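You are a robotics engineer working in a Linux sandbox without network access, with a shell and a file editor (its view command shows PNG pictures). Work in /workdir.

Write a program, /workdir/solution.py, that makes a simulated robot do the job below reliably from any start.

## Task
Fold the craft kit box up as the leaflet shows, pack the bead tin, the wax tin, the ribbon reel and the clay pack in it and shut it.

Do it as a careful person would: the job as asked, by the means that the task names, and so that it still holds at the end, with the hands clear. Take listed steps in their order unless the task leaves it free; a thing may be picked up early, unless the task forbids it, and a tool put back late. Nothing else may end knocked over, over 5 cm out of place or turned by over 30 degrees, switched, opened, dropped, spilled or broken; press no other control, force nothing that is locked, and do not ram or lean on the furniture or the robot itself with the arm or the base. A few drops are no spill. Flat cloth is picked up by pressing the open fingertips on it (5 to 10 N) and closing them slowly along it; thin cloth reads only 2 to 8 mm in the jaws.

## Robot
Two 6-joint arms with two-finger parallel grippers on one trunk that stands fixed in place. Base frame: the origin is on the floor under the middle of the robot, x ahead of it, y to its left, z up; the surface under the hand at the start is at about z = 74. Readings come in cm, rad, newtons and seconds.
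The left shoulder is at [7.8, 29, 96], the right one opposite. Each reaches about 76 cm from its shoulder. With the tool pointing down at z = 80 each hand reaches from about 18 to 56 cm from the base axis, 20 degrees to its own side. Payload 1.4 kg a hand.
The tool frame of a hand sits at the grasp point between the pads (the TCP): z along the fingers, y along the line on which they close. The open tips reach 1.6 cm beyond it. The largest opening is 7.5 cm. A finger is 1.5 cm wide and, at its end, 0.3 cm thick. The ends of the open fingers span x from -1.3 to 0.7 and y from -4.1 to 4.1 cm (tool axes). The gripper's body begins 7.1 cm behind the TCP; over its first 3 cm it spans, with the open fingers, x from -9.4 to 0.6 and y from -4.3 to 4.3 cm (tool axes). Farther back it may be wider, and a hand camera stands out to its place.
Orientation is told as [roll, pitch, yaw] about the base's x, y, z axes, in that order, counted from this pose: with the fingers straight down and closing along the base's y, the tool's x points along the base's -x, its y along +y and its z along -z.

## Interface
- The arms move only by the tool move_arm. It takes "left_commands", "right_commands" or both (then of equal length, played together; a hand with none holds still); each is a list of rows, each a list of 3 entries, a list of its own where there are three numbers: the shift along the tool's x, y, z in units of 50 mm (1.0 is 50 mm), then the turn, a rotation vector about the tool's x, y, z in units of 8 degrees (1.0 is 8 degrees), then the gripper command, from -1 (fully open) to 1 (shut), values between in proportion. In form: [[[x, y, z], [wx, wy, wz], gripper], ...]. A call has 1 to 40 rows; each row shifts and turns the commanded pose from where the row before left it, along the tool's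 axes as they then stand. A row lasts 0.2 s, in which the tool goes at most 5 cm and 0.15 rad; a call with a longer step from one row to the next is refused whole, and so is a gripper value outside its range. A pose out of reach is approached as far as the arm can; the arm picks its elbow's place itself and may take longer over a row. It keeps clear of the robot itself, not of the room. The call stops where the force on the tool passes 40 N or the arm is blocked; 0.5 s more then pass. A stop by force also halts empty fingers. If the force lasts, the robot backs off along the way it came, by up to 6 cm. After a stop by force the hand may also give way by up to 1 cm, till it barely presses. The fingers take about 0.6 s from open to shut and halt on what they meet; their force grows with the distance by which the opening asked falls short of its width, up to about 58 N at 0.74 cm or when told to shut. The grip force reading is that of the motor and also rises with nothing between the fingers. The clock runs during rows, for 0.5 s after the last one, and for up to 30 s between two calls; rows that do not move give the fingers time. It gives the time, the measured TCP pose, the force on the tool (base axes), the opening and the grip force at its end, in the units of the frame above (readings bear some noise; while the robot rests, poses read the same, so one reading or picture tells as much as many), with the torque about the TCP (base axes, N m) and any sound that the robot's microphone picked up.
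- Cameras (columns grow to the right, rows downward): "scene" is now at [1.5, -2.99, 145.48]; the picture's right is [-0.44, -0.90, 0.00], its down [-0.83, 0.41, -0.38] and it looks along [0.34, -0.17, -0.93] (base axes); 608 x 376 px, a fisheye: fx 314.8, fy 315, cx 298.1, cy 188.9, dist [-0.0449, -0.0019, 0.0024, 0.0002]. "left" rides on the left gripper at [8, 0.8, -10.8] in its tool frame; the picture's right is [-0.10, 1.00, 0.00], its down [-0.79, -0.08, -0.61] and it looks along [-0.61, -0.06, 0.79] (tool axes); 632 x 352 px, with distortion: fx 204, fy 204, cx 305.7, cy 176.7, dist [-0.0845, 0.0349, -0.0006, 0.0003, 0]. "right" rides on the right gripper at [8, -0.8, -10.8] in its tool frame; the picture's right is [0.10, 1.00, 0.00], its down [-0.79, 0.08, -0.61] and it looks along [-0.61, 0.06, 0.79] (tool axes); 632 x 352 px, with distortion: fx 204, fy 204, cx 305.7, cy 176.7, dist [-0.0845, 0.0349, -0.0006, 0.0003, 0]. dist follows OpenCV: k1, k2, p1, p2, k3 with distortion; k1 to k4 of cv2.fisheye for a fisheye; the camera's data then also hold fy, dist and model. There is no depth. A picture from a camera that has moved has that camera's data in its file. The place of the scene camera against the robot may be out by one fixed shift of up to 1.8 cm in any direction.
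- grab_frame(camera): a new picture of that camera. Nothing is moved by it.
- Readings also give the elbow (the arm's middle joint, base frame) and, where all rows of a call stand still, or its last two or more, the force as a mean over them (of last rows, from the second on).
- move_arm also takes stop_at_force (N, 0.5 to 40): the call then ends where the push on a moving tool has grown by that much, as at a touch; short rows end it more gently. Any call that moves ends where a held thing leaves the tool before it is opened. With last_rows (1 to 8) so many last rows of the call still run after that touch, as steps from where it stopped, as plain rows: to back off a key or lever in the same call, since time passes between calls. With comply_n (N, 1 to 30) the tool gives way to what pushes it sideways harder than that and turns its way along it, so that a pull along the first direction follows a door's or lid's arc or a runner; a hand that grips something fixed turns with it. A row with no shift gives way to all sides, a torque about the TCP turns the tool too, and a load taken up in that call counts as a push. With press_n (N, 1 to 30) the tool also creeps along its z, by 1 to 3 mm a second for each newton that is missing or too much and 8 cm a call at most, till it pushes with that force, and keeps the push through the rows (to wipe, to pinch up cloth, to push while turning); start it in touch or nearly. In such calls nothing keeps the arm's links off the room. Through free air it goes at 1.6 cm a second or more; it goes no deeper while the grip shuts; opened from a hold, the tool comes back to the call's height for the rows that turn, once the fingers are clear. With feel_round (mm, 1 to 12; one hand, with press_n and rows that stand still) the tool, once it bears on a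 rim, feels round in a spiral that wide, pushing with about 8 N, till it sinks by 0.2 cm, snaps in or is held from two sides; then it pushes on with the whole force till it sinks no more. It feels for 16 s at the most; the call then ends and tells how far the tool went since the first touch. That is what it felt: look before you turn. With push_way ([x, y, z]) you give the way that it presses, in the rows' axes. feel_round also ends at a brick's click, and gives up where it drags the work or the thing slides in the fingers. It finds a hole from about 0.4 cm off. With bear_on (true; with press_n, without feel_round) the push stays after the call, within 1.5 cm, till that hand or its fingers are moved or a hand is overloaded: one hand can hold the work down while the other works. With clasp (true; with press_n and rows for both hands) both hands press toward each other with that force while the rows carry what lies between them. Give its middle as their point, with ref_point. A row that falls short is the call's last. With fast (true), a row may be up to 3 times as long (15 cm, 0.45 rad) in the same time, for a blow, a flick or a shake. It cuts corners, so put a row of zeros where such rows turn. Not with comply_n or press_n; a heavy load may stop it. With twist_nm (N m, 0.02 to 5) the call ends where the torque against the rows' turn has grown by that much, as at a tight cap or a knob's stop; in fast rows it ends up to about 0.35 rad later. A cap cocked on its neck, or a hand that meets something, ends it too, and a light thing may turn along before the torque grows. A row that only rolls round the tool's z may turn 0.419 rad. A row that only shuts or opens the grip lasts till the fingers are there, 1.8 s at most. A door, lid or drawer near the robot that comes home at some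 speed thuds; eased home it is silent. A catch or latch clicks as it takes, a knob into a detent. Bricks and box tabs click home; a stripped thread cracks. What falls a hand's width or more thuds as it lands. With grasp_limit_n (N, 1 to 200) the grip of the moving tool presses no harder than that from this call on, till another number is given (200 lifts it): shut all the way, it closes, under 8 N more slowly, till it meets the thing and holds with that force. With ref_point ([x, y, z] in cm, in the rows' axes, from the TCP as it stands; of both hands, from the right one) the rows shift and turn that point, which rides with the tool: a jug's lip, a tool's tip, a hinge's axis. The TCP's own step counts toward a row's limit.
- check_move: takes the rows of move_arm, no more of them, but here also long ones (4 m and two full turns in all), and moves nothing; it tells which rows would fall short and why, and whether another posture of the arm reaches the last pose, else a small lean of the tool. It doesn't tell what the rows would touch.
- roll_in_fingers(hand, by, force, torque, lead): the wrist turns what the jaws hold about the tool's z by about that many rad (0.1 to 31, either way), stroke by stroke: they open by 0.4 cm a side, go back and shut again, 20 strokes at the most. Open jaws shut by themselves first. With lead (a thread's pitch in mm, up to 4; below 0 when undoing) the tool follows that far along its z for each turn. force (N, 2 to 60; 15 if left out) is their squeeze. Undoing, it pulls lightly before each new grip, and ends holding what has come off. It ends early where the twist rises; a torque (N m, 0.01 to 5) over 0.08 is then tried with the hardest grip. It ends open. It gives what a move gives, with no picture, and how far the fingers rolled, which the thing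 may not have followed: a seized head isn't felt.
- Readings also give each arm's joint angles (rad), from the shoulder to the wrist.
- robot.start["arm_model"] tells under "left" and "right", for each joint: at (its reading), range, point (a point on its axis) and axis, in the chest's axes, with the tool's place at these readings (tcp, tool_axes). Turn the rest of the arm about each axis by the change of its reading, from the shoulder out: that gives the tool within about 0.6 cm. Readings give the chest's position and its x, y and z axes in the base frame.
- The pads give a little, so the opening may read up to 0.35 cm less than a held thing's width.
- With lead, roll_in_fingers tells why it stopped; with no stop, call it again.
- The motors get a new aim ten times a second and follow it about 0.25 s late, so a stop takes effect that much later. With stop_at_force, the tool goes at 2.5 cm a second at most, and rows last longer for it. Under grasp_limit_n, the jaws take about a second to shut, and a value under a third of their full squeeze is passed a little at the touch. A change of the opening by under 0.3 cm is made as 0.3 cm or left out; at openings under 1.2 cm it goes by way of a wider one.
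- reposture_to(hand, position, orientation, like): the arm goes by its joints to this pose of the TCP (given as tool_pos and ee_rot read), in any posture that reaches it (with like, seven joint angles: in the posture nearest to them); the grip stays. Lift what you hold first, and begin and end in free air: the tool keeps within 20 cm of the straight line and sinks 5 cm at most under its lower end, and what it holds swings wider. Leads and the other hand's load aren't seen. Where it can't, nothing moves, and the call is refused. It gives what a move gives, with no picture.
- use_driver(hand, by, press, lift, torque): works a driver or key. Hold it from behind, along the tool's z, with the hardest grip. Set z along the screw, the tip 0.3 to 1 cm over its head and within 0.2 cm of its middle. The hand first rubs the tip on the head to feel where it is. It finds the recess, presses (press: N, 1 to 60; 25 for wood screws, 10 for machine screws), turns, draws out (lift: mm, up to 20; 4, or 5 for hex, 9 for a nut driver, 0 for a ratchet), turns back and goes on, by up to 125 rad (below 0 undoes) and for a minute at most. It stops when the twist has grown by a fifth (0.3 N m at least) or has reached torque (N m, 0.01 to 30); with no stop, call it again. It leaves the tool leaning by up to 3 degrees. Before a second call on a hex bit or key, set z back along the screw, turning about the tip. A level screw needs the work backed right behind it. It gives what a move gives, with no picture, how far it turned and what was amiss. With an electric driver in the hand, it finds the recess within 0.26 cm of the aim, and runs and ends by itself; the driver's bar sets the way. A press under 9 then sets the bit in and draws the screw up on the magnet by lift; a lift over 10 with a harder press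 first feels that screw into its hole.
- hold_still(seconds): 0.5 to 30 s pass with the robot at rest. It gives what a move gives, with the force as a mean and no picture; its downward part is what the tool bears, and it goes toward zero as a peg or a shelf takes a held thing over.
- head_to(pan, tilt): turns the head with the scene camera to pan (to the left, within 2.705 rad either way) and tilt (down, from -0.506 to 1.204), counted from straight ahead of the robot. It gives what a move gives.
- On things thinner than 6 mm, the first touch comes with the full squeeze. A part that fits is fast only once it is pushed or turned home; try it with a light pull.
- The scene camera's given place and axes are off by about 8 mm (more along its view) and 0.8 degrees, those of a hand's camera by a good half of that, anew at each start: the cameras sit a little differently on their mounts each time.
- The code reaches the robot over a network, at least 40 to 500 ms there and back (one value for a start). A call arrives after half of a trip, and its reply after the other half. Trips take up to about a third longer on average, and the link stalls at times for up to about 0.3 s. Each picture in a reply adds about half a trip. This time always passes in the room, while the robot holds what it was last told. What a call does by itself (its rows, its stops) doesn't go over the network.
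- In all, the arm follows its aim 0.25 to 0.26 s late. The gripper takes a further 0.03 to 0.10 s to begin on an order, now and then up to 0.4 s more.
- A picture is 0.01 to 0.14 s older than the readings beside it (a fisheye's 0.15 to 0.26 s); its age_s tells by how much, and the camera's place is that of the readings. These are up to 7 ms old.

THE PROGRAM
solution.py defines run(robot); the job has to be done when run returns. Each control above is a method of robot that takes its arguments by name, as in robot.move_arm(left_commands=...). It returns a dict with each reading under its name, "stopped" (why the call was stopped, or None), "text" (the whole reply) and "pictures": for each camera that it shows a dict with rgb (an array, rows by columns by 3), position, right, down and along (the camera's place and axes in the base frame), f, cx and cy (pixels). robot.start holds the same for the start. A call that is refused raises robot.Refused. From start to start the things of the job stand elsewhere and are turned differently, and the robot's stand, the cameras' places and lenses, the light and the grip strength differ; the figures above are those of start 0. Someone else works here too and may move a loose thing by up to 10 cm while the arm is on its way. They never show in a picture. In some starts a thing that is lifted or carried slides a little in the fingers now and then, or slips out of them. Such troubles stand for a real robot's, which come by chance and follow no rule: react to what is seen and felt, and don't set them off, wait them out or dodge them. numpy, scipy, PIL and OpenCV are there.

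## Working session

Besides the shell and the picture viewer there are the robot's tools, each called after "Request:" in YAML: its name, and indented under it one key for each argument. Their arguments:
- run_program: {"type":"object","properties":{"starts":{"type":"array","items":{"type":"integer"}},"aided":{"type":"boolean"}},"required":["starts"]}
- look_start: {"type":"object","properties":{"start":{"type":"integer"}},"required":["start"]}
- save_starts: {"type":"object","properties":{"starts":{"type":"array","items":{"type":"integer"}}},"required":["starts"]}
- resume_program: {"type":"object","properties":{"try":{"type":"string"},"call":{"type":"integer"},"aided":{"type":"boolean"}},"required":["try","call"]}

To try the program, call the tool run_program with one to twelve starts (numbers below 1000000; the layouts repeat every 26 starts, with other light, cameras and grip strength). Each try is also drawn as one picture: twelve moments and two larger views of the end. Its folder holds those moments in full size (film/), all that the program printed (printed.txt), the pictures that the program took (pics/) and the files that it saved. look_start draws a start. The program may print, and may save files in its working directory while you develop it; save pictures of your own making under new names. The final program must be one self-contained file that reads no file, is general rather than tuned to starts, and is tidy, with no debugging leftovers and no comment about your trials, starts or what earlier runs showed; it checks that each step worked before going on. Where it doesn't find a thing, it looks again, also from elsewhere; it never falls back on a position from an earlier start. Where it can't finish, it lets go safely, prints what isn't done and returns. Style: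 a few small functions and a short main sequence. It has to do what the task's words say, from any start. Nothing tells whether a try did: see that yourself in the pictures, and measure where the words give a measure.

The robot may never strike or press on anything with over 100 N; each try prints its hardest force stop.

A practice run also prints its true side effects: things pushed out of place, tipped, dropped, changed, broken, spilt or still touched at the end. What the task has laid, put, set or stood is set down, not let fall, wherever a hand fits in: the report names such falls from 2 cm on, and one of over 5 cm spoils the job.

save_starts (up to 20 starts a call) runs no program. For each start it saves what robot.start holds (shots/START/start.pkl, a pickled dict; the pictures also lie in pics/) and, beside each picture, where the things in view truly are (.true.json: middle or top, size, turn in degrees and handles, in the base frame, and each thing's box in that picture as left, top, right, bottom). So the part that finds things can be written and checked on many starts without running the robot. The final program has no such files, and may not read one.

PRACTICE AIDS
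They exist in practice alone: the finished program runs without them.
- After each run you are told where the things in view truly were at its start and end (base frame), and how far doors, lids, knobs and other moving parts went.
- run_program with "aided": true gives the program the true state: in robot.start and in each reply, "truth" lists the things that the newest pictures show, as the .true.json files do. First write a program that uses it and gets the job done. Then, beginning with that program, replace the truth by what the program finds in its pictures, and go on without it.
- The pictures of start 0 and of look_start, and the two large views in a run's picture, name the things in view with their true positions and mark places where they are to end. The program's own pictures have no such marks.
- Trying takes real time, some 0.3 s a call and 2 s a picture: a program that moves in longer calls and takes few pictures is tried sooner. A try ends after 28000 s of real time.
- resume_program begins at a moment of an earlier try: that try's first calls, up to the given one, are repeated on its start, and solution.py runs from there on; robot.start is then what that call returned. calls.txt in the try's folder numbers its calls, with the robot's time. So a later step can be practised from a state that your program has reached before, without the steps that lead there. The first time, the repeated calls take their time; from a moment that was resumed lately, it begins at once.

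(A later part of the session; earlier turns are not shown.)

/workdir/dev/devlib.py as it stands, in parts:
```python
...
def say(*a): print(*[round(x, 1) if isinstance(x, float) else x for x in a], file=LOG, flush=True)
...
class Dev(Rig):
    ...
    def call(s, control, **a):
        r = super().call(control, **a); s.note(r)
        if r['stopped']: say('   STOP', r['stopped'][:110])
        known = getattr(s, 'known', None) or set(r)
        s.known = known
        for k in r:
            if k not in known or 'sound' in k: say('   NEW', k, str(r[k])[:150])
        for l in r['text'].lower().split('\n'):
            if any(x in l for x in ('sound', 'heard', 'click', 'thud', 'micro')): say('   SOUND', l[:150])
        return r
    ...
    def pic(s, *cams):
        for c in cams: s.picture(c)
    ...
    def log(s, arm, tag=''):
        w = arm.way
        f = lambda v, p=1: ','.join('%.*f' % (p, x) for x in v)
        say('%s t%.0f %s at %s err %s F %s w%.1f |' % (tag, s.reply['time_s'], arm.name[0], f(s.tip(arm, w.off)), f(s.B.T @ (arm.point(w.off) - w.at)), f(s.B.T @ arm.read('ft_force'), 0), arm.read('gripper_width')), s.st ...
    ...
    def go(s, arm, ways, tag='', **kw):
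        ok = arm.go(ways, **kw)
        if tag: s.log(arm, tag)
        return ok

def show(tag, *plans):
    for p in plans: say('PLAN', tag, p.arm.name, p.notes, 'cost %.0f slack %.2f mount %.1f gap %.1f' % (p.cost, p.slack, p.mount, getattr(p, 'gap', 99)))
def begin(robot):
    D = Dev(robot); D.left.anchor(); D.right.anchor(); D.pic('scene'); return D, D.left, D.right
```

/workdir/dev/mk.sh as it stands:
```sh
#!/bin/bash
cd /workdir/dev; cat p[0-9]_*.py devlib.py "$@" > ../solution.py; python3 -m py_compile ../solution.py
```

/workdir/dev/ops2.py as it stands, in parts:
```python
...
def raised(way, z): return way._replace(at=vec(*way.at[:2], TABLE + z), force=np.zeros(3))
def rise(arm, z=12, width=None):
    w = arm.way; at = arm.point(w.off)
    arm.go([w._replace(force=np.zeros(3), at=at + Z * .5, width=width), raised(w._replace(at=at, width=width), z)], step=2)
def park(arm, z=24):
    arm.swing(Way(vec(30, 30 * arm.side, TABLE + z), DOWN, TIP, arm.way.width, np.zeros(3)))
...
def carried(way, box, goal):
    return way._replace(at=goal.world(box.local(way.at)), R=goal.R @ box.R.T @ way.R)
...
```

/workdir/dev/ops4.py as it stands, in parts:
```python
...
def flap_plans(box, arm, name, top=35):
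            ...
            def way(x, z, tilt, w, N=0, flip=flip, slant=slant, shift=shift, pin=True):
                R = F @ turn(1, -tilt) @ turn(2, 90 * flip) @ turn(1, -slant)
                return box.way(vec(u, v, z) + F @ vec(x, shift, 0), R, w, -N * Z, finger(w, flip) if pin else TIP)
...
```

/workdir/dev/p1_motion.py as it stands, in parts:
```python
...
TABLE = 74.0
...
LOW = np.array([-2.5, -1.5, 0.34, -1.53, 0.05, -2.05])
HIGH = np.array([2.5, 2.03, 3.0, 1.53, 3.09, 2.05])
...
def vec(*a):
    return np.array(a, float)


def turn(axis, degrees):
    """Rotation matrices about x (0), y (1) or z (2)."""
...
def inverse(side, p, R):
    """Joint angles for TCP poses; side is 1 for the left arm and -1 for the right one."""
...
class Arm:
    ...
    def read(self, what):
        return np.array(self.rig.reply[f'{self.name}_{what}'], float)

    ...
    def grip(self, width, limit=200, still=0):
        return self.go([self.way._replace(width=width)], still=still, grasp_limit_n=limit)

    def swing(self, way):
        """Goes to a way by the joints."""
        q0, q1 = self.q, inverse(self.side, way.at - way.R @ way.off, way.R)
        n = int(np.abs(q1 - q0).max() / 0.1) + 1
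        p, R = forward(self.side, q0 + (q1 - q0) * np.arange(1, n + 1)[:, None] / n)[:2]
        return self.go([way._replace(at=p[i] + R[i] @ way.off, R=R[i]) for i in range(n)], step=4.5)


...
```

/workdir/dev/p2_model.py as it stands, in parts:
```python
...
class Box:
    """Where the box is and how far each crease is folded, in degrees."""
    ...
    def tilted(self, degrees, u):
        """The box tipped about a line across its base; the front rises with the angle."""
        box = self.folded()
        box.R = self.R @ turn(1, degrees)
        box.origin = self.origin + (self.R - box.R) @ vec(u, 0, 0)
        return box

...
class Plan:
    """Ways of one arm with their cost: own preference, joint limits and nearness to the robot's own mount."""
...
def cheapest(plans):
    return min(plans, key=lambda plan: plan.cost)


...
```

```bash
cd /workdir; cat dev/ops2.py dev/ops3.py dev/ops4.py dev/e21.py
```

```text
Z = vec(0, 0, 1)
def leaning(box, arm, at, pitch, yaw):
    """Box-frame turn of a tool that is yawed against the arm's heading and pitched away from the shoulder."""
    p = box.world(at); h = np.degrees(np.arctan2(p[1] - 30 * arm.side, p[0] - 6))
    return turn(2, h - box.yaw) @ turn(1, -pitch) @ turn(2, yaw)
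def raised(way, z): return way._replace(at=vec(*way.at[:2], TABLE + z), force=np.zeros(3))
def rise(arm, z=12, width=None):
    w = arm.way; at = arm.point(w.off)
    arm.go([w._replace(force=np.zeros(3), at=at + Z * .5, width=width), raised(w._replace(at=at, width=width), z)], step=2)
def park(arm, z=24):
    arm.swing(Way(vec(30, 30 * arm.side, TABLE + z), DOWN, TIP, arm.way.width, np.zeros(3)))
def wall_grips(box, arm, s, us=(0,), rolls=(0, 10, 20, 30), then=()):
    for u in us:
      for flip in (0, 180):
        for roll in rolls:
            for slant in range(-30, 41, 10):
                R = turn(0, -s * roll) @ turn(1, -slant) @ turn(2, flip)
                at = box.folded(left_side=90 - roll, right_side=90 - roll).on('left side' if s > 0 else 'right side', u, s * 10.6)
                at0 = box.on('left side' if s > 0 else 'right side', u, s * 11.5)
                yield Plan(arm, [box.way(at0 + 6 * Z, R, 5), box.way(at0 - Z, R, 5), box.way(at, R, 5)] + [b.way(at, R, 5) for b in then], abs(roll - 10) * .3 + abs(slant) * .2, flip=flip, roll=roll, slant=slant, u=u)
def take(arm, plan, limit=30):
    arm.swing(raised(plan.ways[0], 13)); arm.go(plan.ways[:2], step=1.5)
    arm.go([plan.ways[2]._replace(width=0)], grasp_limit_n=limit); arm.grip(0, limit)

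BLADE = np.array([(x, y, -3.6) for x in (0.8, -3.6) for y in (-1.25, 1.25)])
def tipped(towards, degrees):
    """Leans an upright thing towards a level direction."""
    return Rotation.from_rotvec(np.cross(Z, towards) * np.radians(degrees)).as_matrix()
def ear_sweeps(box, arm, s, e, rho=4.2, end=140):
    angles = np.radians([0, 25, 50, 75, 100, 120, end])
    normals = [vec(-e * np.sin(a), s * -np.cos(a), 0) * -1 for a in angles]
    path = [vec(e * (7.32 + rho * np.cos(a)), s * (8.9 - rho * np.sin(a)), 1.3 + 1.2 * np.sin(min(a, 1.57))) + .6 * n for a, n in zip(angles, normals)]
    start = path[0] + vec(0, s * 2.2, 0)
    weights = (3, 3, 2, .5, .2, .5, 1)
    for pitch in range(-10, 46, 10):
        for yaw in range(-90, 91, 30):
          for l0, l1 in ((0, 0), (15, 0), (30, 0), (15, 15), (30, 15), (30, 30), (40, 15)):
            R0 = leaning(box, arm, path[3], pitch, yaw)
            Rs = [tipped(n, l) @ R0 for n, l in zip(normals, np.interp(angles, [.9, 1.8], [l0, l1]))]
            bad = [(-(BLADE @ (R @ DOWN).T) @ n).max() for R, n in zip(Rs, normals)]
            cost = 6 * np.dot(weights, np.maximum(bad, 0)) + .1 * (l0 + l1)
            ways = [box.way(start + 6 * Z, Rs[0], 0), box.way(start, Rs[0], 0)] + [box.way(p, R, 0) for p, R in zip(path, Rs)]
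            ways += [ways[-3], ways[-4], ways[-4]._replace(at=ways[-4].at + 5.5 * Z)]
            plan = Plan(arm, ways, cost, pitch=pitch, yaw=yaw, lean=(l0, l1), bad=np.array(bad))
            plan.cost += 15 * max(0, 5.5 - (plan.balls[0][:, :15, 2] - plan.balls[1][:15]).min() + TABLE)
            yield plan
def carried(way, box, goal):
    return way._replace(at=goal.world(box.local(way.at)), R=goal.R @ box.R.T @ way.R)
def holding(arm): return Plan(arm, [arm.way])
def last(plan): return plan.balls[0][-1], plan.balls[1]
def roll_overs(box, arm, tilt=18):
    for flip in (1, -1):
      for v in (0, -3, 3):
        for slant in range(-30, 41, 10):
          for lean in (30, 20):
            O = lambda l: turn(1, -l) @ turn(0, slant) @ turn(2, 90 * flip)
            face = vec(-.6, -flip * .8, -.5)
            up = box.tilted(tilt, 7.65)
            ways = [up.way(vec(-20.5, v, 6), O(lean + tilt), 0, off=face), up.way(vec(-20.5, v, .3), O(lean + tilt), 0, off=face)]
            boxes = [up, up]
            def push(b, a, top, inner, r, w, R, off, N, S=0):
                c = b.folded(front=a, top=top, inner=inner)
                boxes.append(b); ways.append(b.way(c.on('inner', -r, v, -.15), R, w, c.frame('inner')[0] @ vec(S, 0, N), off))
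            for t, a, S in ((1, -3, 1), (1, 12, 1.2), (1, 28, 1), (.8, 44, .5), (.5, 58, 0)):
                push(box.tilted(tilt * t, 7.65), a, 5, 4, 17.7, 0, O(lean + tilt * t), face, 1.5, S)
            for a, top, inner, r, l, w, N in ((75, 8, 5, 16.2, lean, 0, 2), (91, 10, 8, 16.4, lean, 0, 3), (91, 30, 8, 16.4, lean, 0, 4), (91, 50, 8, 16.4, lean, 3, 4), (91, 70, 8, 16.4, lean, 4.8, 4), (91, 88, 8, 16.4, lean * .8, 4.8, 4),
                                           (91, 92, 28, 16.4, lean / 2, 4.2, 5), (91, 92, 50, 16.3, 5, 3.4, 5), (91, 92, 72, 16.1, 0, 2.2, 1), (90, 90, 86, 16.1, 0, 1.4, 0)):
                push(box, a, top, inner, r, w, O(l), finger(w, -flip), N)
            plan = Plan(arm, ways, abs(v) + (30 - lean) * .5 + abs(slant - 15 * flip) * .2, flip=flip, v=v, slant=slant, lean=lean)
            plan.boxes = boxes
            yield plan
def settle(arm):
    p, R = arm.pose()
    arm.way = arm.way._replace(at=p + R @ arm.way.off, R=R); arm.q = inverse(arm.side, p, R)
def with_wall(way, box, s, degrees):
    """The holder's way after it has turned its wall up by so many degrees."""
    spin, pivot = box.R @ turn(0, s * degrees) @ box.R.T, box.world(vec(0, s * 8.65, .15))
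    return way._replace(at=pivot + spin @ (way.at - pivot), R=spin @ way.R)

def compliance(arm):
    w = arm.way; _, _, points, axes = forward(arm.side, arm.q)
    J = np.cross(axes, (w.at - points) / 100)
    return 100 * J.T @ (J / STIFFNESS[:, None])
def insist(arm, most=12, within=.45, tries=3):
    """Pushes harder till the tool is at its place; gives the extra force."""
    first = arm.way.force
    for _ in range(tries):
        miss = arm.way.at - arm.point(arm.way.off)
        if np.linalg.norm(miss) < within: break
        force = arm.way.force + np.linalg.solve(compliance(arm) + .1 * np.eye(3), miss)
        arm.go([arm.way._replace(force=force * min(1, most / np.linalg.norm(force)))])
    return arm.way.force - first
FLAPS = {'left side': ((0, 8.65), 90, 4.8), 'right side': ((0, -8.65), -90, 4.8), 'left wing': ((21, 8.2), 90, 3.9), 'right wing': ((21, -8.2), -90, 3.9), 'tuck': ((26.85, 0), 0, 3.95)}
def flap_plans(box, arm, name, top=35):
    (u, v), heading, length = FLAPS[name]
    F = turn(2, heading)
    for shift in (0, -2, 2):
      for flip in (1, -1):
        for slant in range(-10, 31, 10):
            def way(x, z, tilt, w, N=0, flip=flip, slant=slant, shift=shift, pin=True):
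                R = F @ turn(1, -tilt) @ turn(2, 90 * flip) @ turn(1, -slant)
                return box.way(vec(u, v, z) + F @ vec(x, shift, 0), R, w, -N * Z, finger(w, flip) if pin else TIP)
            d = 6.7 - length
            yield Plan(arm, [way(-d, 7, -2, 7.5), way(-d, .3, -2, 7.5, 27), way(-d, .3, top, 6, 27), way(-4.5, .3, top, 2, 27)], abs(shift) + abs(slant - 5) * .3, way=way, flip=flip, slant=slant, shift=shift, length=length)
def width(arm): return float(arm.read('gripper_width'))
def cycle(D, arm, plan, key, d, top, S, N=27, full=True, step=.5):
    way = plan.notes['way']; flip = plan.notes['flip']; length = plan.notes['length']
    o = ['%s d%.1f' % (key, d)]
    def note(tag):
        w = width(arm); p = arm.point(finger(w, flip)); a, b = way(0, 0, 0, 0).at, way(1, 0, 0, 0).at
        y = arm.pose()[1][:, 1] * -flip
        o.append('| %s t%.0f a%.0f w%.2f g%.0f x%.1f' % (tag, np.degrees(np.arcsin(y[2])), D.ang(key) if key else -1, w, arm.read('grip_force'), (p - a) @ (b - a)))
        return float((p - a) @ (b - a))
    arm.swing(way(-d, 7, -3, 7.5))
    arm.go([way(-d, 1.3, -3, 7.5), way(3.75 - d, .15, -2, 7.5, N, pin=False)], step=1.3, grasp_limit_n=200)
    arm.go([way(3.75 - d, .15, -2, min(6, d + length - 1.3), N, pin=False)], step=9, still=3, grasp_limit_n=S); x = note('sq'); w = width(arm)
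    def pinned(t, ask, w): return way(x, .3, t, w, N)._replace(width=ask)
    arm.go([pinned(15, max(w - 1.5, 0), w - .2)], step=step); note('up')
    if full:
        w = width(arm); arm.go([pinned(top, max(w - 3, 0), w - 1)], step=step); note('top')
        w = width(arm); arm.go([pinned(top, 0, 1.5)], step=.6, still=3); note('shut')
    t = top if full else 15
    arm.go([way(x, .3, t, width(arm), N / 2)._replace(width=7.5)], step=9, grasp_limit_n=200)
    arm.go([way(x, 1, t, 7.5), way(-d, 7, 0, 7.5)], step=2)
    say(*o, 't%.0f' % D.reply['time_s'], D.state())
def run(robot):
    D, L, R = begin(robot)
    L.way = L.way._replace(width=0)
    rise(R, 14); park(R)
    D.go(L, [carried(L.way, D.box, Box(31, 14, 8))], 'moved'); L.grip(5); rise(L, 14); park(L); D.pic('scene')
    say([n for n in D.T])
    for name, key in (('left wing', 'lw'), ('right wing', 'rw')):
        for k in range(4):
            p = cheapest(flap_plans(D.box, L, name)); th = D.ang(key)
            if k == 0: say({a: b for a, b in p.notes.items() if a != 'way'}, p.cost, p.slack)
            if th > 88: break
            cycle(D, L, p, key, min(4.6, 6.7 - 3.9 * np.cos(np.radians(th))), 35 if th < 50 else 25, 18 if th < 5 else 14, full=th >= 4 or key == 'rw')
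        D.pic('left')
    park(L); D.pic('scene')
```

```bash
cd /workdir; ls tmp | head -80; cat dev/vz.py dev/dry.py dev/mont.py; cat runs/027_start0/calls.txt | tail -3; ls runs/027_start0 runs/027_start0/pics | head -40; nproc; free -g
```

```text
a.png
b.png
c.png
grid0.png
grid1.png
grid2.png
log.txt
s0_left.png
s0_right.png
s0_scene.png
t.py
exec(open('/workdir/dev/p1_motion.py').read())
import pickle,sys
np.set_printoptions(precision=2, suppress=True, linewidth=200)
def proj(P,X):
    Q=(X-np.array(P['position']))@np.array([P['right'],P['down'],P['along']]).T; k=P['dist']
    if P['model']=='radial':
        x,y=Q[...,0]/np.maximum(Q[...,2],1e-3),Q[...,1]/np.maximum(Q[...,2],1e-3); r2=x*x+y*y; g=1+k[0]*r2+k[1]*r2*r2
        x,y=x*g+2*k[2]*x*y+k[3]*(r2+2*x*x),y*g+k[2]*(r2+2*y*y)+2*k[3]*x*y
    else:
        r=np.hypot(Q[...,0],Q[...,1])+1e-9; th=np.arctan2(r,Q[...,2]); td=th*(1+k[0]*th**2+k[1]*th**4+k[2]*th**6+k[3]*th**8); x,y=td*Q[...,0]/r,td*Q[...,1]/r
    return np.stack([P['f']*x+P['cx'],P['fy']*y+P['cy']],-1)
def rect(P,o,a,b,ra,rb,sc,grid=2):
    A,B=np.meshgrid(np.arange(ra[0],ra[1],1/sc),np.arange(rb[1],rb[0],-1/sc))
    m=proj(P,o+A[...,None]*a+B[...,None]*b).astype('f')
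    im=cv2.remap(P['rgb'][...,::-1].copy(),m[...,0],m[...,1],cv2.INTER_CUBIC)
    if grid:
      for x in range(int(ra[0]),int(ra[1])+1):
        for y in range(int(rb[0]),int(rb[1])+1):
            if x%grid==0 and y%grid==0: cv2.circle(im,(int((x-ra[0])*sc),int((rb[1]-y)*sc)),2 if x%10==0 and y%10==0 else 1,(255,0,0) if x and y else (0,0,255),-1)
    return im
# offline check of planners: python3 dev/dry.py  (exec solution.py, fake arms)
exec(open('/workdir/solution.py').read().replace("LOG = open('log.txt', 'w')","import sys; LOG = sys.stdout"))
class A:
    def __init__(s,n): s.name=n; s.side=1 if n=='left' else -1
L,R=A('left'),A('right')
import cv2, numpy as np, sys, glob
# usage: mont.py out cols scale files...
out, cols, sc = sys.argv[1], int(sys.argv[2]), float(sys.argv[3])
ims=[]
for f in sys.argv[4:]:
    im=cv2.imread(f)
    if 'left' in f.split('/')[-1] or 'right' in f.split('/')[-1]: im=cv2.rotate(im,cv2.ROTATE_180)
    c=np.zeros((376,632,3),np.uint8)
    if im.shape[0]>376 or im.shape[1]>632: 
        k=min(376/im.shape[0],632/im.shape[1]); im=cv2.resize(im,None,fx=k,fy=k,interpolation=cv2.INTER_AREA)
    c[:im.shape[0],:im.shape[1]]=im[:376,:632]
    c=cv2.resize(c,None,fx=sc,fy=sc,interpolation=cv2.INTER_CUBIC if sc>1 else cv2.INTER_AREA)
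    cv2.putText(c,f.split('/')[-1][:-4],(5,18),0,0.55,(0,255,0),2)
    ims.append(c)
while len(ims)%cols: ims.append(np.zeros_like(ims[0]))
cv2.imwrite(out,np.vstack([np.hstack(ims[i:i+cols]) for i in range(0,len(ims),cols)]))
330 644.4 s grab_frame
331 647.5 s move_arm
332 647.7 s grab_frame
runs/027_start0:
calls.txt
film
film.png
log.txt
pics
printed.txt
shots.pkl
solution.py

runs/027_start0/pics:
302_right.json
302_right.png
305_scene.json
305_scene.png
312_scene.json
312_scene.png
345_left.json
345_left.png
381_left.json
381_left.png
383_scene.json
383_scene.png
2
               total        used        free      shared  buff/cache   available
Mem:               3           0           3           0           0           3
Swap:              0           0           0
```

View /workdir/start0/pics/000_scene.png

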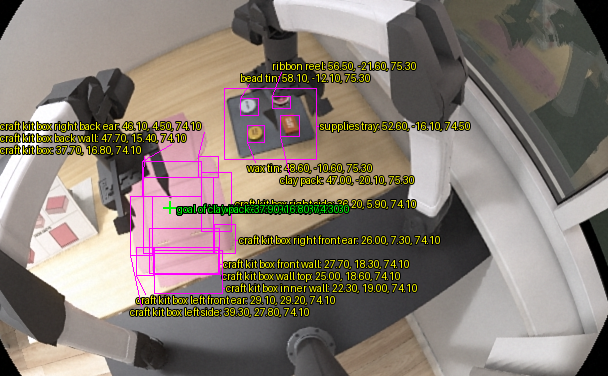

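```bash
cd /workdir; ls runs/00[1-5]_start0/pics | tr '\n' ' '; ls -la tmp; python3 - <<'E'
import pickle,json
s=pickle.load(open('shots/0/start.pkl','rb')); print(s.keys()); print({k:v for k,v in s['pictures']['left'].items() if k!='rgb'})
import glob
for f in glob.glob('shots/0/pics/*true*')[:1]:
    for t in json.load(open(f)): print(t)
E
```

```text
runs/003_start0/pics: 000_left.json 000_left.png 000_right.json 000_right.png 000_scene.json 000_scene.png 007_scene.json 007_scene.png 009_left.json 009_left.png 012_left.json 012_left.png 014_left.json 014_left.png 016_left.json 016_left.png  runs/004_start0/pics: 000_left.json 000_left.png 000_right.json 000_right.png 000_scene.json 000_scene.png 006_left.json 006_left.png 008_left.json 008_left.png 011_left.json 011_left.png 013_left.json 013_left.png 015_left.json 015_left.png 017_left.json 017_left.png 020_left.json 020_left.png 022_left.json 022_left.png 026_scene.json 026_scene.png 028_left.json 028_left.png 031_left.json 031_left.png 033_left.json 033_left.png 035_left.json 035_left.png 038_left.json 038_left.png 040_left.json 040_left.png  runs/005_start0/pics: 000_left.json 000_left.png 000_right.json 000_right.png 000_scene.json 000_scene.png 071_right.json 071_right.png total 18020
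drwxr-xr-x 2 agent agent    4096 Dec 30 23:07 .
drwxr-xr-x 9 agent agent    4096 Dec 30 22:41 ..
-rw-r--r-- 1 agent agent  612208 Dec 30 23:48 a.png
-rw-r--r-- 1 agent agent 1600100 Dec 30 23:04 b.png
-rw-r--r-- 1 agent agent 3334598 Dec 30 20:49 c.png
-rw-r--r-- 1 agent agent 3046200 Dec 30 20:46 grid0.png
-rw-r--r-- 1 agent agent 3042763 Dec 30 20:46 grid1.png
-rw-r--r-- 1 agent agent 2706278 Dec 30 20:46 grid2.png
-rw-r--r-- 1 agent agent       0 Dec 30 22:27 log.txt
-rw-r--r-- 1 agent agent 1275198 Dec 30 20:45 s0_left.png
-rw-r--r-- 1 agent agent 1344538 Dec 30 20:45 s0_right.png
-rw-r--r-- 1 agent agent 1459654 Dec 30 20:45 s0_scene.png
-rw-r--r-- 1 agent agent     298 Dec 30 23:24 t.py
dict_keys(['stopped', 'text', 'time_s', 'left_tool_pos', 'left_ee_rot', 'left_ft_force', 'left_moment', 'left_gripper_width', 'left_grip_force', 'left_joint angles', 'left_elbow', 'right_tool_pos', 'right_ee_rot', 'right_ft_force', 'right_moment', 'right_gripper_width', 'right_grip_force', 'right_joint angles', 'right_elbow', 'chest position', 'chest axes', 'head pan, tilt', 'pictures', 'arm_model'])
{'position': array([ 22.02,  15.46, 108.94]), 'right': array([0.1065, 0.9943, 0.0046]), 'down': array([ 0.7826, -0.0867,  0.6164]), 'along': array([ 0.6132, -0.062 , -0.7874]), 'f': 204.0, 'cx': 305.7, 'cy': 176.7, 'fy': 204.0, 'dist': array([-0.0845,  0.0349, -0.0006,  0.0003,  0.    ]), 'model': 'radial', 'age_s': 0.039}
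time_s
things
```

```bash
cd /workdir; python3 dev/mont.py tmp/a.png 2 1.2 runs/003_start0/pics/009_left.png runs/003_start0/pics/012_left.png runs/003_start0/pics/014_left.png runs/003_start0/pics/016_left.png; python3 - <<'E'
import json
for t in json.load(open('/workdir/shots/0/pics/000_scene.true.json'))['things']: print(t)
E
```

```text
{'name': 'craft kit box', 'centre': [37.7, 16.8, 74.1], 'size': [17.3, 15.3, 0.3], 'yaw': -98.0, 'tilt': 0, 'foot_top_z': [74.0, 74.3], 'box': [143, 177, 213, 253]}
{'name': 'bead tin', 'centre': [58.1, -12.1, 75.3], 'size': [4.8, 4.8, 1.8], 'yaw': 171.0, 'tilt': 0, 'foot_top_z': [74.4, 76.2], 'box': [240, 98, 258, 115]}
{'name': 'craft kit box inside', 'top': [37.9, 16.8, 74.3], 'size': [14.6, 11.6], 'yaw': -98.0}
{'name': 'wax tin', 'centre': [48.6, -10.6, 75.3], 'size': [4.2, 4.2, 1.8], 'yaw': 171.0, 'tilt': 0, 'foot_top_z': [74.4, 76.2], 'box': [247, 125, 264, 142]}
{'name': 'ribbon reel', 'centre': [56.5, -21.6, 75.3], 'size': [5.0, 5.0, 1.8], 'yaw': 171.0, 'tilt': 0, 'foot_top_z': [74.4, 76.2], 'box': [272, 96, 290, 108]}
{'name': 'clay pack', 'centre': [47.0, -20.1, 75.3], 'size': [5.6, 3.8, 1.8], 'yaw': 171.0, 'tilt': 0, 'foot_top_z': [74.4, 76.2], 'box': [280, 115, 299, 136]}
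{'name': 'craft kit box front wall', 'centre': [27.7, 18.3, 74.1], 'moves': 'turns', 'axis': [0.14, 0.99, 0.0], 'pivot': [30.1, 17.9, 74.1], 'now': -0.0, 'shut_open': [90.0, 0.0], 'box': [149, 228, 219, 273]}
{'name': 'craft kit box wall top', 'centre': [25.0, 18.6, 74.1], 'moves': 'turns', 'axis': [0.14, 0.99, 0.0], 'pivot': [25.4, 18.6, 74.1], 'now': -0.0, 'shut_open': [90.0, 0.0], 'box': [153, 247, 218, 274]}
{'name': 'craft kit box right front ear', 'centre': [26.0, 7.3, 74.1], 'handles': [[23.8, 8.1, 74.1]], 'moves': 'turns', 'axis': [0.14, 0.99, 0.0], 'pivot': [28.9, 6.9, 74.1], 'now': -0.0, 'shut_open': [90.0, 0.0], 'box': [214, 224, 235, 253]}
{'name': 'craft kit box inner wall', 'centre': [22.3, 19.0, 74.1], 'handles': [[20.8, 19.2, 74.1]], 'moves': 'turns', 'axis': [0.14, 0.99, 0.0], 'pivot': [24.7, 18.7, 74.1], 'now': -0.0, 'shut_open': [90.0, 0.0], 'box': [154, 250, 222, 293]}
{'name': 'craft kit box right side', 'centre': [36.2, 5.9, 74.1], 'moves': 'turns', 'axis': [-0.99, 0.14, 0.0], 'pivot': [36.5, 8.3, 74.1], 'now': 0.0, 'shut_open': [90.0, 0.0], 'box': [201, 172, 231, 231]}
{'name': 'supplies tray', 'centre': [52.6, -16.1, 74.5], 'size': [21.0, 21.0, 1.0], 'yaw': 171.0, 'tilt': 0, 'foot_top_z': [74.0, 75.0], 'box': [224, 88, 316, 159]}
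{'name': 'craft kit box left front ear', 'centre': [29.1, 29.2, 74.1], 'handles': [[26.7, 28.6, 74.1]], 'moves': 'turns', 'axis': [0.14, 0.99, 0.0], 'pivot': [32.0, 28.9, 74.1], 'now': -0.0, 'shut_open': [90.0, 0.0], 'box': [136, 247, 154, 275]}
{'name': 'craft kit box left side', 'centre': [39.3, 27.8, 74.1], 'moves': 'turns', 'axis': [0.99, -0.14, 0.0], 'pivot': [38.9, 25.4, 74.1], 'now': 0.0, 'shut_open': [90.0, 0.0], 'box': [130, 196, 152, 255]}
{'name': 'craft kit box back wall', 'centre': [47.7, 15.4, 74.1], 'moves': 'turns', 'axis': [-0.14, -0.99, 0.0], 'pivot': [45.3, 15.8, 74.1], 'now': -0.0, 'shut_open': [90.0, 0.0], 'box': [142, 161, 201, 196]}
{'name': 'craft kit box right back ear', 'centre': [46.1, 4.5, 74.1], 'handles': [[48.2, 4.6, 74.1]], 'moves': 'turns', 'axis': [-0.14, -0.99, 0.0], 'pivot': [43.4, 4.8, 74.1], 'now': 0.0, 'shut_open': [90.0, 0.0], 'box': [198, 156, 218, 177]}
```

View /workdir/tmp/a.png

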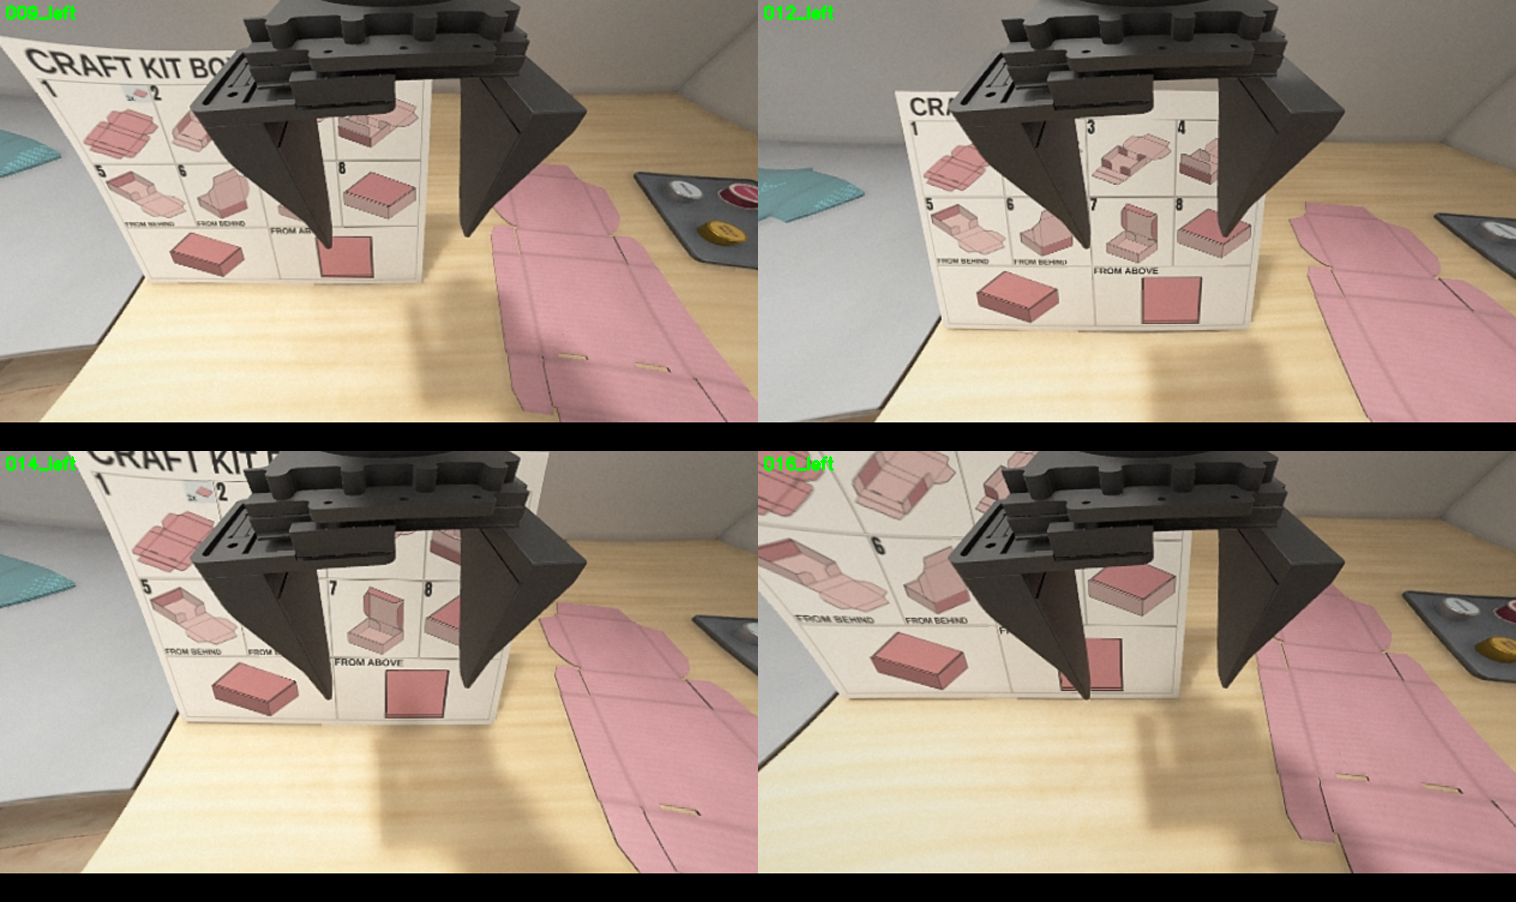

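```bash
cd /workdir; python3 - <<'E'
s=open('dev/devlib.py').read()
a=s.index("        known = getattr"); b=s.index("        for l in r['text']")
s=s[:a]+s[b:]
open('dev/devlib.py','w').write(s)
E
cat runs/026_start0/log.txt | cut -c1-200 | tail -32; cat dev/e20.py
```

```text
PLAN front left {'flip': 0, 'roll': 20, 'slant': 10, 'u': 2} cost 5 slack 0.31 mount 7.8 gap 99.0
PLAN front right {'flip': 1, 'v': 0, 'slant': 20, 'lean': 20} cost 18 slack 0.23 mount 1.7 gap 4.4
held t412 l at 1.8,9.1,1.7 err 0.0,0.0,0.0 F -0,-0,3 w0.2 | box 35.4 16.1 74.2 y-5 t1 lfe64 LS68 lbe67 rfe80 rbe75 RS72
moved t415 l at 1.8,9.1,1.8 err 0.1,0.0,0.1 F -2,-1,-0 w0.2 | box 46.1 16.0 74.3 y0 t1 lfe64 LS68 lbe67 rfe80 rbe75 RS72
PLAN front right {'flip': 1, 'v': 0, 'slant': 20, 'lean': 20} cost 16 slack 0.22 mount 1.8 gap 4.8
tilt t417 l at 1.8,9.4,3.5 err 1.3,0.1,0.1 F -3,-0,1 w0.2 | box 47.9 15.9 76.6 y-1 t15 lfe64 LS64 lbe67 rfe80 B9 rbe75 RS72
down t424 r at -20.4,-0.6,8.7 err -0.1,-0.3,-0.3 F -0,0,1 w0.0 | box 47.3 15.9 76.9 y-1 t16 lfe64 LS64 lbe67 rfe80 B9 rbe75 RS72
k2 [1.5 0.  1. ] t426 r at -17.2,0.2,8.8 err 0.6,0.4,0.7 F -2,-2,0 w0.0 | box 47.5 15.9 76.8 y-1 t16 lfe64 LS64 lbe67 rfe80 B9 rbe75 RS72
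k3 [1.9 0.  0.4] t427 r at -16.6,0.1,10.2 err 0.1,0.2,-0.2 F -1,1,-1 w0.0 | box 47.6 15.8 76.9 y-1 t16 lfe64 LS64 lbe67 F6 T3 rfe80 I2 B9 rbe75 RS72
k4 [1.8 0.  0. ] t428 r at -15.7,0.2,11.8 err -0.5,-0.1,-0.8 F -2,1,-1 w0.0 | box 48.0 15.7 76.9 y0 t16 lfe64 LS64 lbe67 F12 T7 rfe80 I6 B9 rbe75 RS72
k5 [ 1.6 -0.   0.1] t430 r at -13.9,0.6,12.9 err -0.4,-0.1,0.1 F -3,-3,-1 w0.0 | box 47.8 15.6 76.5 y1 t13 lfe64 LS66 lbe67 F29 T10 rfe80 I8 B10 rbe75 RS72 lw3
k6 [1.5 0.  0.4] t431 r at -12.4,0.0,12.1 err -0.2,-0.3,0.1 F -2,-3,2 w0.0 | box 47.5 15.7 75.2 y0 t7 lfe64 LS63 lbe67 F46 T9 rfe80 I8 B6 rbe75 RS72 lw3
k7 [ 2.  -0.1  0.1] t432 r at -10.0,0.6,8.9 err 0.2,0.0,0.4 F -4,-1,1 w0.0 | box 47.0 15.8 74.2 y2 t0 lfe84 LS75 lbe67 F71 T8 rfe82 I7 rbe75 RS72 lw3
k8 [ 2.8 -0.1 -1. ] t434 r at -7.2,0.6,9.0 err 0.2,0.1,0.3 F -4,-1,-0 w0.0 | box 47.0 15.8 74.2 y2 t0 lfe90 LS88 lbe67 F90 T7 rfe92 I6 rbe75 RS72 lw3
k9 [ 4.4  0.4 -4.7] t437 r at -6.2,0.6,8.5 err 0.1,0.1,0.4 F -5,-2,5 w0.0 | box 47.1 15.8 74.1 y2 t0 lfe90 LS88 lbe67 F91 T20 rfe96 I12 rbe75 RS72 lw3
k10 [-0.6 -1.4 -2. ] t442 r at -4.9,0.6,7.0 err 0.4,0.2,-0.2 F 1,2,7 w3.0 | box 47.1 15.8 74.1 y2 t0 lfe90 LS88 lbe67 F90 T59 rfe109 I11 rbe75 RS78 lw3
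k11 [-1.5 -1.7 -3.8] t446 r at -4.6,0.6,6.2 err 0.1,0.3,0.3 F -0,1,6 w4.9 | box 47.1 15.8 74.1 y2 t0 lfe90 LS88 lbe67 F90 T71 rfe111 I12 rbe75 RS84 lw3
k12 [-1.4 -0.5 -6.6] t450 r at -4.5,0.5,5.1 err 0.1,0.2,0.4 F 1,-1,7 w4.9 | box 47.1 15.8 74.1 y2 t0 lfe90 LS89 lbe67 F90 T87 rfe110 I13 rbe75 RS92 lw3
k13 [ -0.7   1.3 -11.9] t455 r at -4.5,0.8,4.8 err 0.4,0.4,1.5 F -1,-2,18 w4.2 | box 47.0 15.8 74.1 y2 t0 lfe90 LS89 lbe67 F90 T87 rfe108 I15 rbe75 RS92 lw3
k14 [ -1.3   2.  -11.8] t460 r at -5.0,0.8,4.3 err 0.8,0.4,1.8 F -1,-4,15 w3.5 | box 47.0 15.8 74.1 y2 t0 lfe90 LS89 lbe67 F90 T75 rfe102 I41 rbe75 RS92 lw3
k15 [ 0.9  1.4 -6.4] t462 r at -5.6,0.2,0.9 err 1.0,-0.1,-1.2 F -1,-2,2 w2.4 | box 46.8 15.8 74.1 y1 t0 lfe90 LS89 lbe67 F89 T92 rfe90 I69 rbe75 RS89 lw3
k16 [0. 0. 0.] t463 r at -6.4,0.2,1.1 err 0.9,-0.1,-0.9 F 3,1,-0 w1.6 | box 46.8 15.8 74.2 y1 t0 lfe90 LS89 lbe67 F89 T73 rfe90 I98 rbe75 RS88 lw3
squeezed t464 r at -6.7,0.3,1.1 err 0.6,-0.1,-0.9 F 1,1,-2 w0.9 | box 46.8 15.8 74.2 y1 t0 lfe90 LS89 lbe67 F90 T72 rfe90 I108 rbe75 RS88 lw3
open t466 r at -7.2,0.2,1.2 err 0.1,-0.1,-0.9 F -0,-0,0 w3.0 | box 46.8 15.8 74.1 y1 t0 lfe90 LS89 lbe67 F90 T74 rfe90 I105 rbe75 RS88 lw3
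def run(robot):
    D, L, R = begin(robot)
    box, goal = D.box, Box(46, 16, 0, D.box.angles)
    hold, w = cheapest_pair(wall_grips(box, L, 1, us=(2, 3), rolls=(20,), then=[goal.tilted(18, 7.65), goal]), roll_overs(goal, R)); show('front', hold, w)
    take(L, hold, 200); settle(L); D.log(L, 'held')
    D.go(L, [carried(L.way, D.box, goal)], 'moved'); D.pic('scene')
    box = D.box; grip = L.way
    w = cheapest(p.keep_from(last(holding(L))) for p in roll_overs(box, R)); show('front', w)
    hs = [carried(with_wall(grip, box, 1, np.interp(k, [2, 6, 8], [-5, -5, 20])), box, b) for k, b in enumerate(w.boxes)]
    D.go(L, hs[:1], 'tilt'); D.pic('scene')
    R.swing(raised(w.ways[0], 16)); D.go(R, w.ways[:2], 'down')
    extra = np.zeros(3)
    for k in range(2, len(w.ways)):
        D.together({L: [hs[k]._replace(force=-18 * Z * (k >= 8))], R: [w.ways[k]._replace(force=w.ways[k].force + extra * .7)]})
        if 8 <= k <= 14: extra = extra * .7 + insist(R)
        else: extra = extra * 0
        D.log(R, 'k%d %s' % (k, D.B.T @ R.way.force))
        if k in (9, 10, 11, 12, 13, 14): D.pic('right')
    R.grip(0, 25); D.log(R, 'squeezed'); D.pic('right', 'left')
    R.grip(3); D.log(R, 'open'); D.pic('right')
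```

```bash
cd /workdir; cat > dev/ops5.py <<'E'
def off_table(plan, least=1.5):
    """Adds the cost of coming near the table with anything but the fingers' ends."""
    centres, radii = plan.balls
    big = radii > 0.9
    plan.floor = (centres[:, big, 2] - radii[big]).min() - TABLE
    plan.cost += 15 * max(least - plan.floor, 0)
    return plan
def tip_ups(box, arm, s, first, tilts):
    """Pinches a side wall of the tray (tipped by first) and tips the tray about its back crease."""
    for u in (-2, 0, 2):
        for flip in (0, 180):
            for slant in range(-10, 51, 10):
                R = turn(1, -slant) @ turn(2, flip)
                b = box.tilted(first, 7.65); at = vec(u, s * 8.65, 2.0); back = R @ Z
                ways = [b.way(at + 7 * back, R, 4), b.way(at + 3.5 * back, R, 4), b.way(at, R, 4)]
                ways += [box.tilted(t, 7.65).way(at, R, 0)._replace(force=-3 * Z) for t in tilts]
                yield off_table(Plan(arm, ways, abs(slant - 30) * .1, u=u, flip=flip, slant=slant))
E
cat > dev/e22.py <<'E'
def run(robot):
    D, L, R = begin(robot)
    L.way = L.way._replace(width=0)
    rise(R, 14); park(R)
    D.go(L, [carried(L.way, D.box, Box(28, 16, 5))], 'moved'); L.grip(4); rise(L, 12); D.pic('scene')
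    box = D.box
    p = cheapest(tip_ups(box, L, 1, 0, (10, 20, 30, 45, 60, 75, 88, 50))); show('tip', p); say(p.floor)
    L.swing(raised(p.ways[0], 12)); L.go(p.ways[:3], step=1.5); L.grip(0); D.log(L, 'held')
    for k, w in enumerate(p.ways[3:]):
        D.go(L, [w], 'k%d' % k)
        if k in (2, 6): D.pic('scene')
    L.grip(4); D.log(L, 'open'); rise(L, 22); D.log(L, 'up'); park(L); D.pic('scene', 'left'); D.log(L, 'end')
    say([(n, t.get('now')) for n, t in D.T.items() if 'lid' in n or 'tuck' in n])
E
dev/mk.sh ops2.py ops3.py ops4.py ops5.py e22.py; cat > tmp/t.py <<'E'
exec(open('/workdir/dev/dry.py').read())
for x in (26,28,31,34):
    p=cheapest(tip_ups(Box(x,16,5),L,1,0,(10,45,75,88,50))); show(x,p); print(p.floor)
    for n in ('left wing','right wing','tuck'):
        p=cheapest(flap_plans(Box(x,16,5),L,n)); print('  ',n,p.cost,p.slack)
E
python3 tmp/t.py
```

```text
PLAN 26 left {'u': 2, 'flip': 0, 'slant': 40} cost 1204 slack -0.23 mount -2.4 gap 99.0
4.220237637311811
   left wing 1.5 0.2056661527533532
   right wing 1.5 0.23427082789517084
   tuck 1.5 0.3241055328635072
PLAN 28 left {'u': 2, 'flip': 0, 'slant': 50} cost 1194 slack -0.19 mount -2.4 gap 99.0
1.447511503666135
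   left wing 1.5 0.47779628997926626
   right wing 1.5 0.4908548523389873
   tuck 1.98549221397724 0.19838169262007588
PLAN 31 left {'u': 2, 'flip': 0, 'slant': 50} cost 1224 slack -0.29 mount -2.4 gap 99.0
1.4475115036661492
   left wing 1.5 0.34280933984932216
   right wing 1.5 0.30006933035071565
   tuck 45.238636193783535 0.08087121268738823
PLAN 34 left {'u': 2, 'flip': 0, 'slant': 50} cost 1331 slack -0.65 mount -2.4 gap 99.0
1.4475115036661066
   left wing 3.5 0.26464298484724247
   right wing 4.5 0.49914994214326197
   tuck 1164.9436738550614 -0.3181455795168714
```

```bash
cd /workdir; cat > tmp/t.py <<'E'
exec(open('/workdir/dev/dry.py').read())
for x,y,yaw in ((30,16,5),(34,16,-20),(34,16,30),(34,16,60),(30,10,-20),(30,10,40)):
    p=cheapest(tip_ups(Box(x,y,yaw),L,1,0,(10,45,75,88,50))); show((x,y,yaw),p)
    for w in p.ways[2::2]: print('    ',np.degrees(inverse(1,w.at-w.R@w.off,w.R)), w.at)
print(np.degrees(LOW),np.degrees(HIGH))
E
python3 tmp/t.py
```

```text
PLAN (30, 16, 5) left {'u': 2, 'flip': 0, 'slant': 50} cost 1198 slack -0.21 mount -2.4 gap 99.0
     [ 23.9  17.3 176.3 -59.8 111.8  19.6] [31.2 24.8 76. ]
     [  8.7  19.3 122.8  33.1  91.2  13.7] [34.3 25.1 79.4]
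     [ 4.  73.1 45.  99.5 84.5  7.1] [38.7 25.4 79.7]
PLAN (34, 16, -20) left {'u': 2, 'flip': 180, 'slant': 40} cost 1383 slack -1.03 mount 1.5 gap 99.0
     [  4.5  32.6 165.6 -57.2  80.1 168. ] [38.8 23.4 76. ]
     [ 11.4  26.8 111.4  46.7  90.7 171.5] [41.7 22.4 79.4]
     [ 14.4  85.9  -2.8 144.8  94.2 176.2] [45.8 20.9 79.7]
PLAN (34, 16, 30) left {'u': 2, 'flip': 0, 'slant': 50} cost 1143 slack -0.02 mount -2.4 gap 99.0
     [ 35.6  14.2 162.4 -22.8 134.2  54.8] [31.4 24.5 76. ]
     [  5.2  18.  124.5  33.4  92.9  35.1] [34.1 26.  79.4]
     [-7.  64.4 62.3 89.  76.1 18.5] [37.9 28.2 79.7]
PLAN (34, 16, 60) left {'u': 2, 'flip': 0, 'slant': 30} cost 84 slack 0.11 mount -1.3 gap 99.0
     [ 34.3  13.6 144.3  24.6 119.9  94.9] [27.5 22.1 76. ]
     [ -4.7  19.  129.3  40.4  77.7  54.4] [29.  24.7 79.4]
     [-22.   61.1  89.   81.5  58.6  22.5] [31.2 28.5 79.7]
PLAN (30, 10, -20) left {'u': 2, 'flip': 0, 'slant': 50} cost 1386 slack -0.83 mount -2.4 gap 99.0
     [ 25.5  20.9 165.8 -56.6  94.2   3.5] [34.8 17.4 76. ]
     [ 23.   29.8 106.6  38.6  90.3   3. ] [37.7 16.4 79.4]
     [ 22.1  88.6  -6.  135.4  88.7   1.6] [41.8 14.9 79.7]
PLAN (30, 10, 40) left {'u': 2, 'flip': 0, 'slant': 40} cost 86 slack 0.16 mount -2.4 gap 99.0
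     [ 52.7  15.6 146.3  20.4 129.9  93.5] [26.  17.9 76. ]
     [ 13.6  15.5 130.2  37.3  86.   53.5] [28.3 19.9 79.4]
     [-4.8 56.4 87.5 78.3 64.6 25.3] [31.7 22.7 79.7]
[-143.2  -85.9   19.5  -87.7    2.9 -117.5] [143.2 116.3 171.9  87.7 177.  117.5]
```

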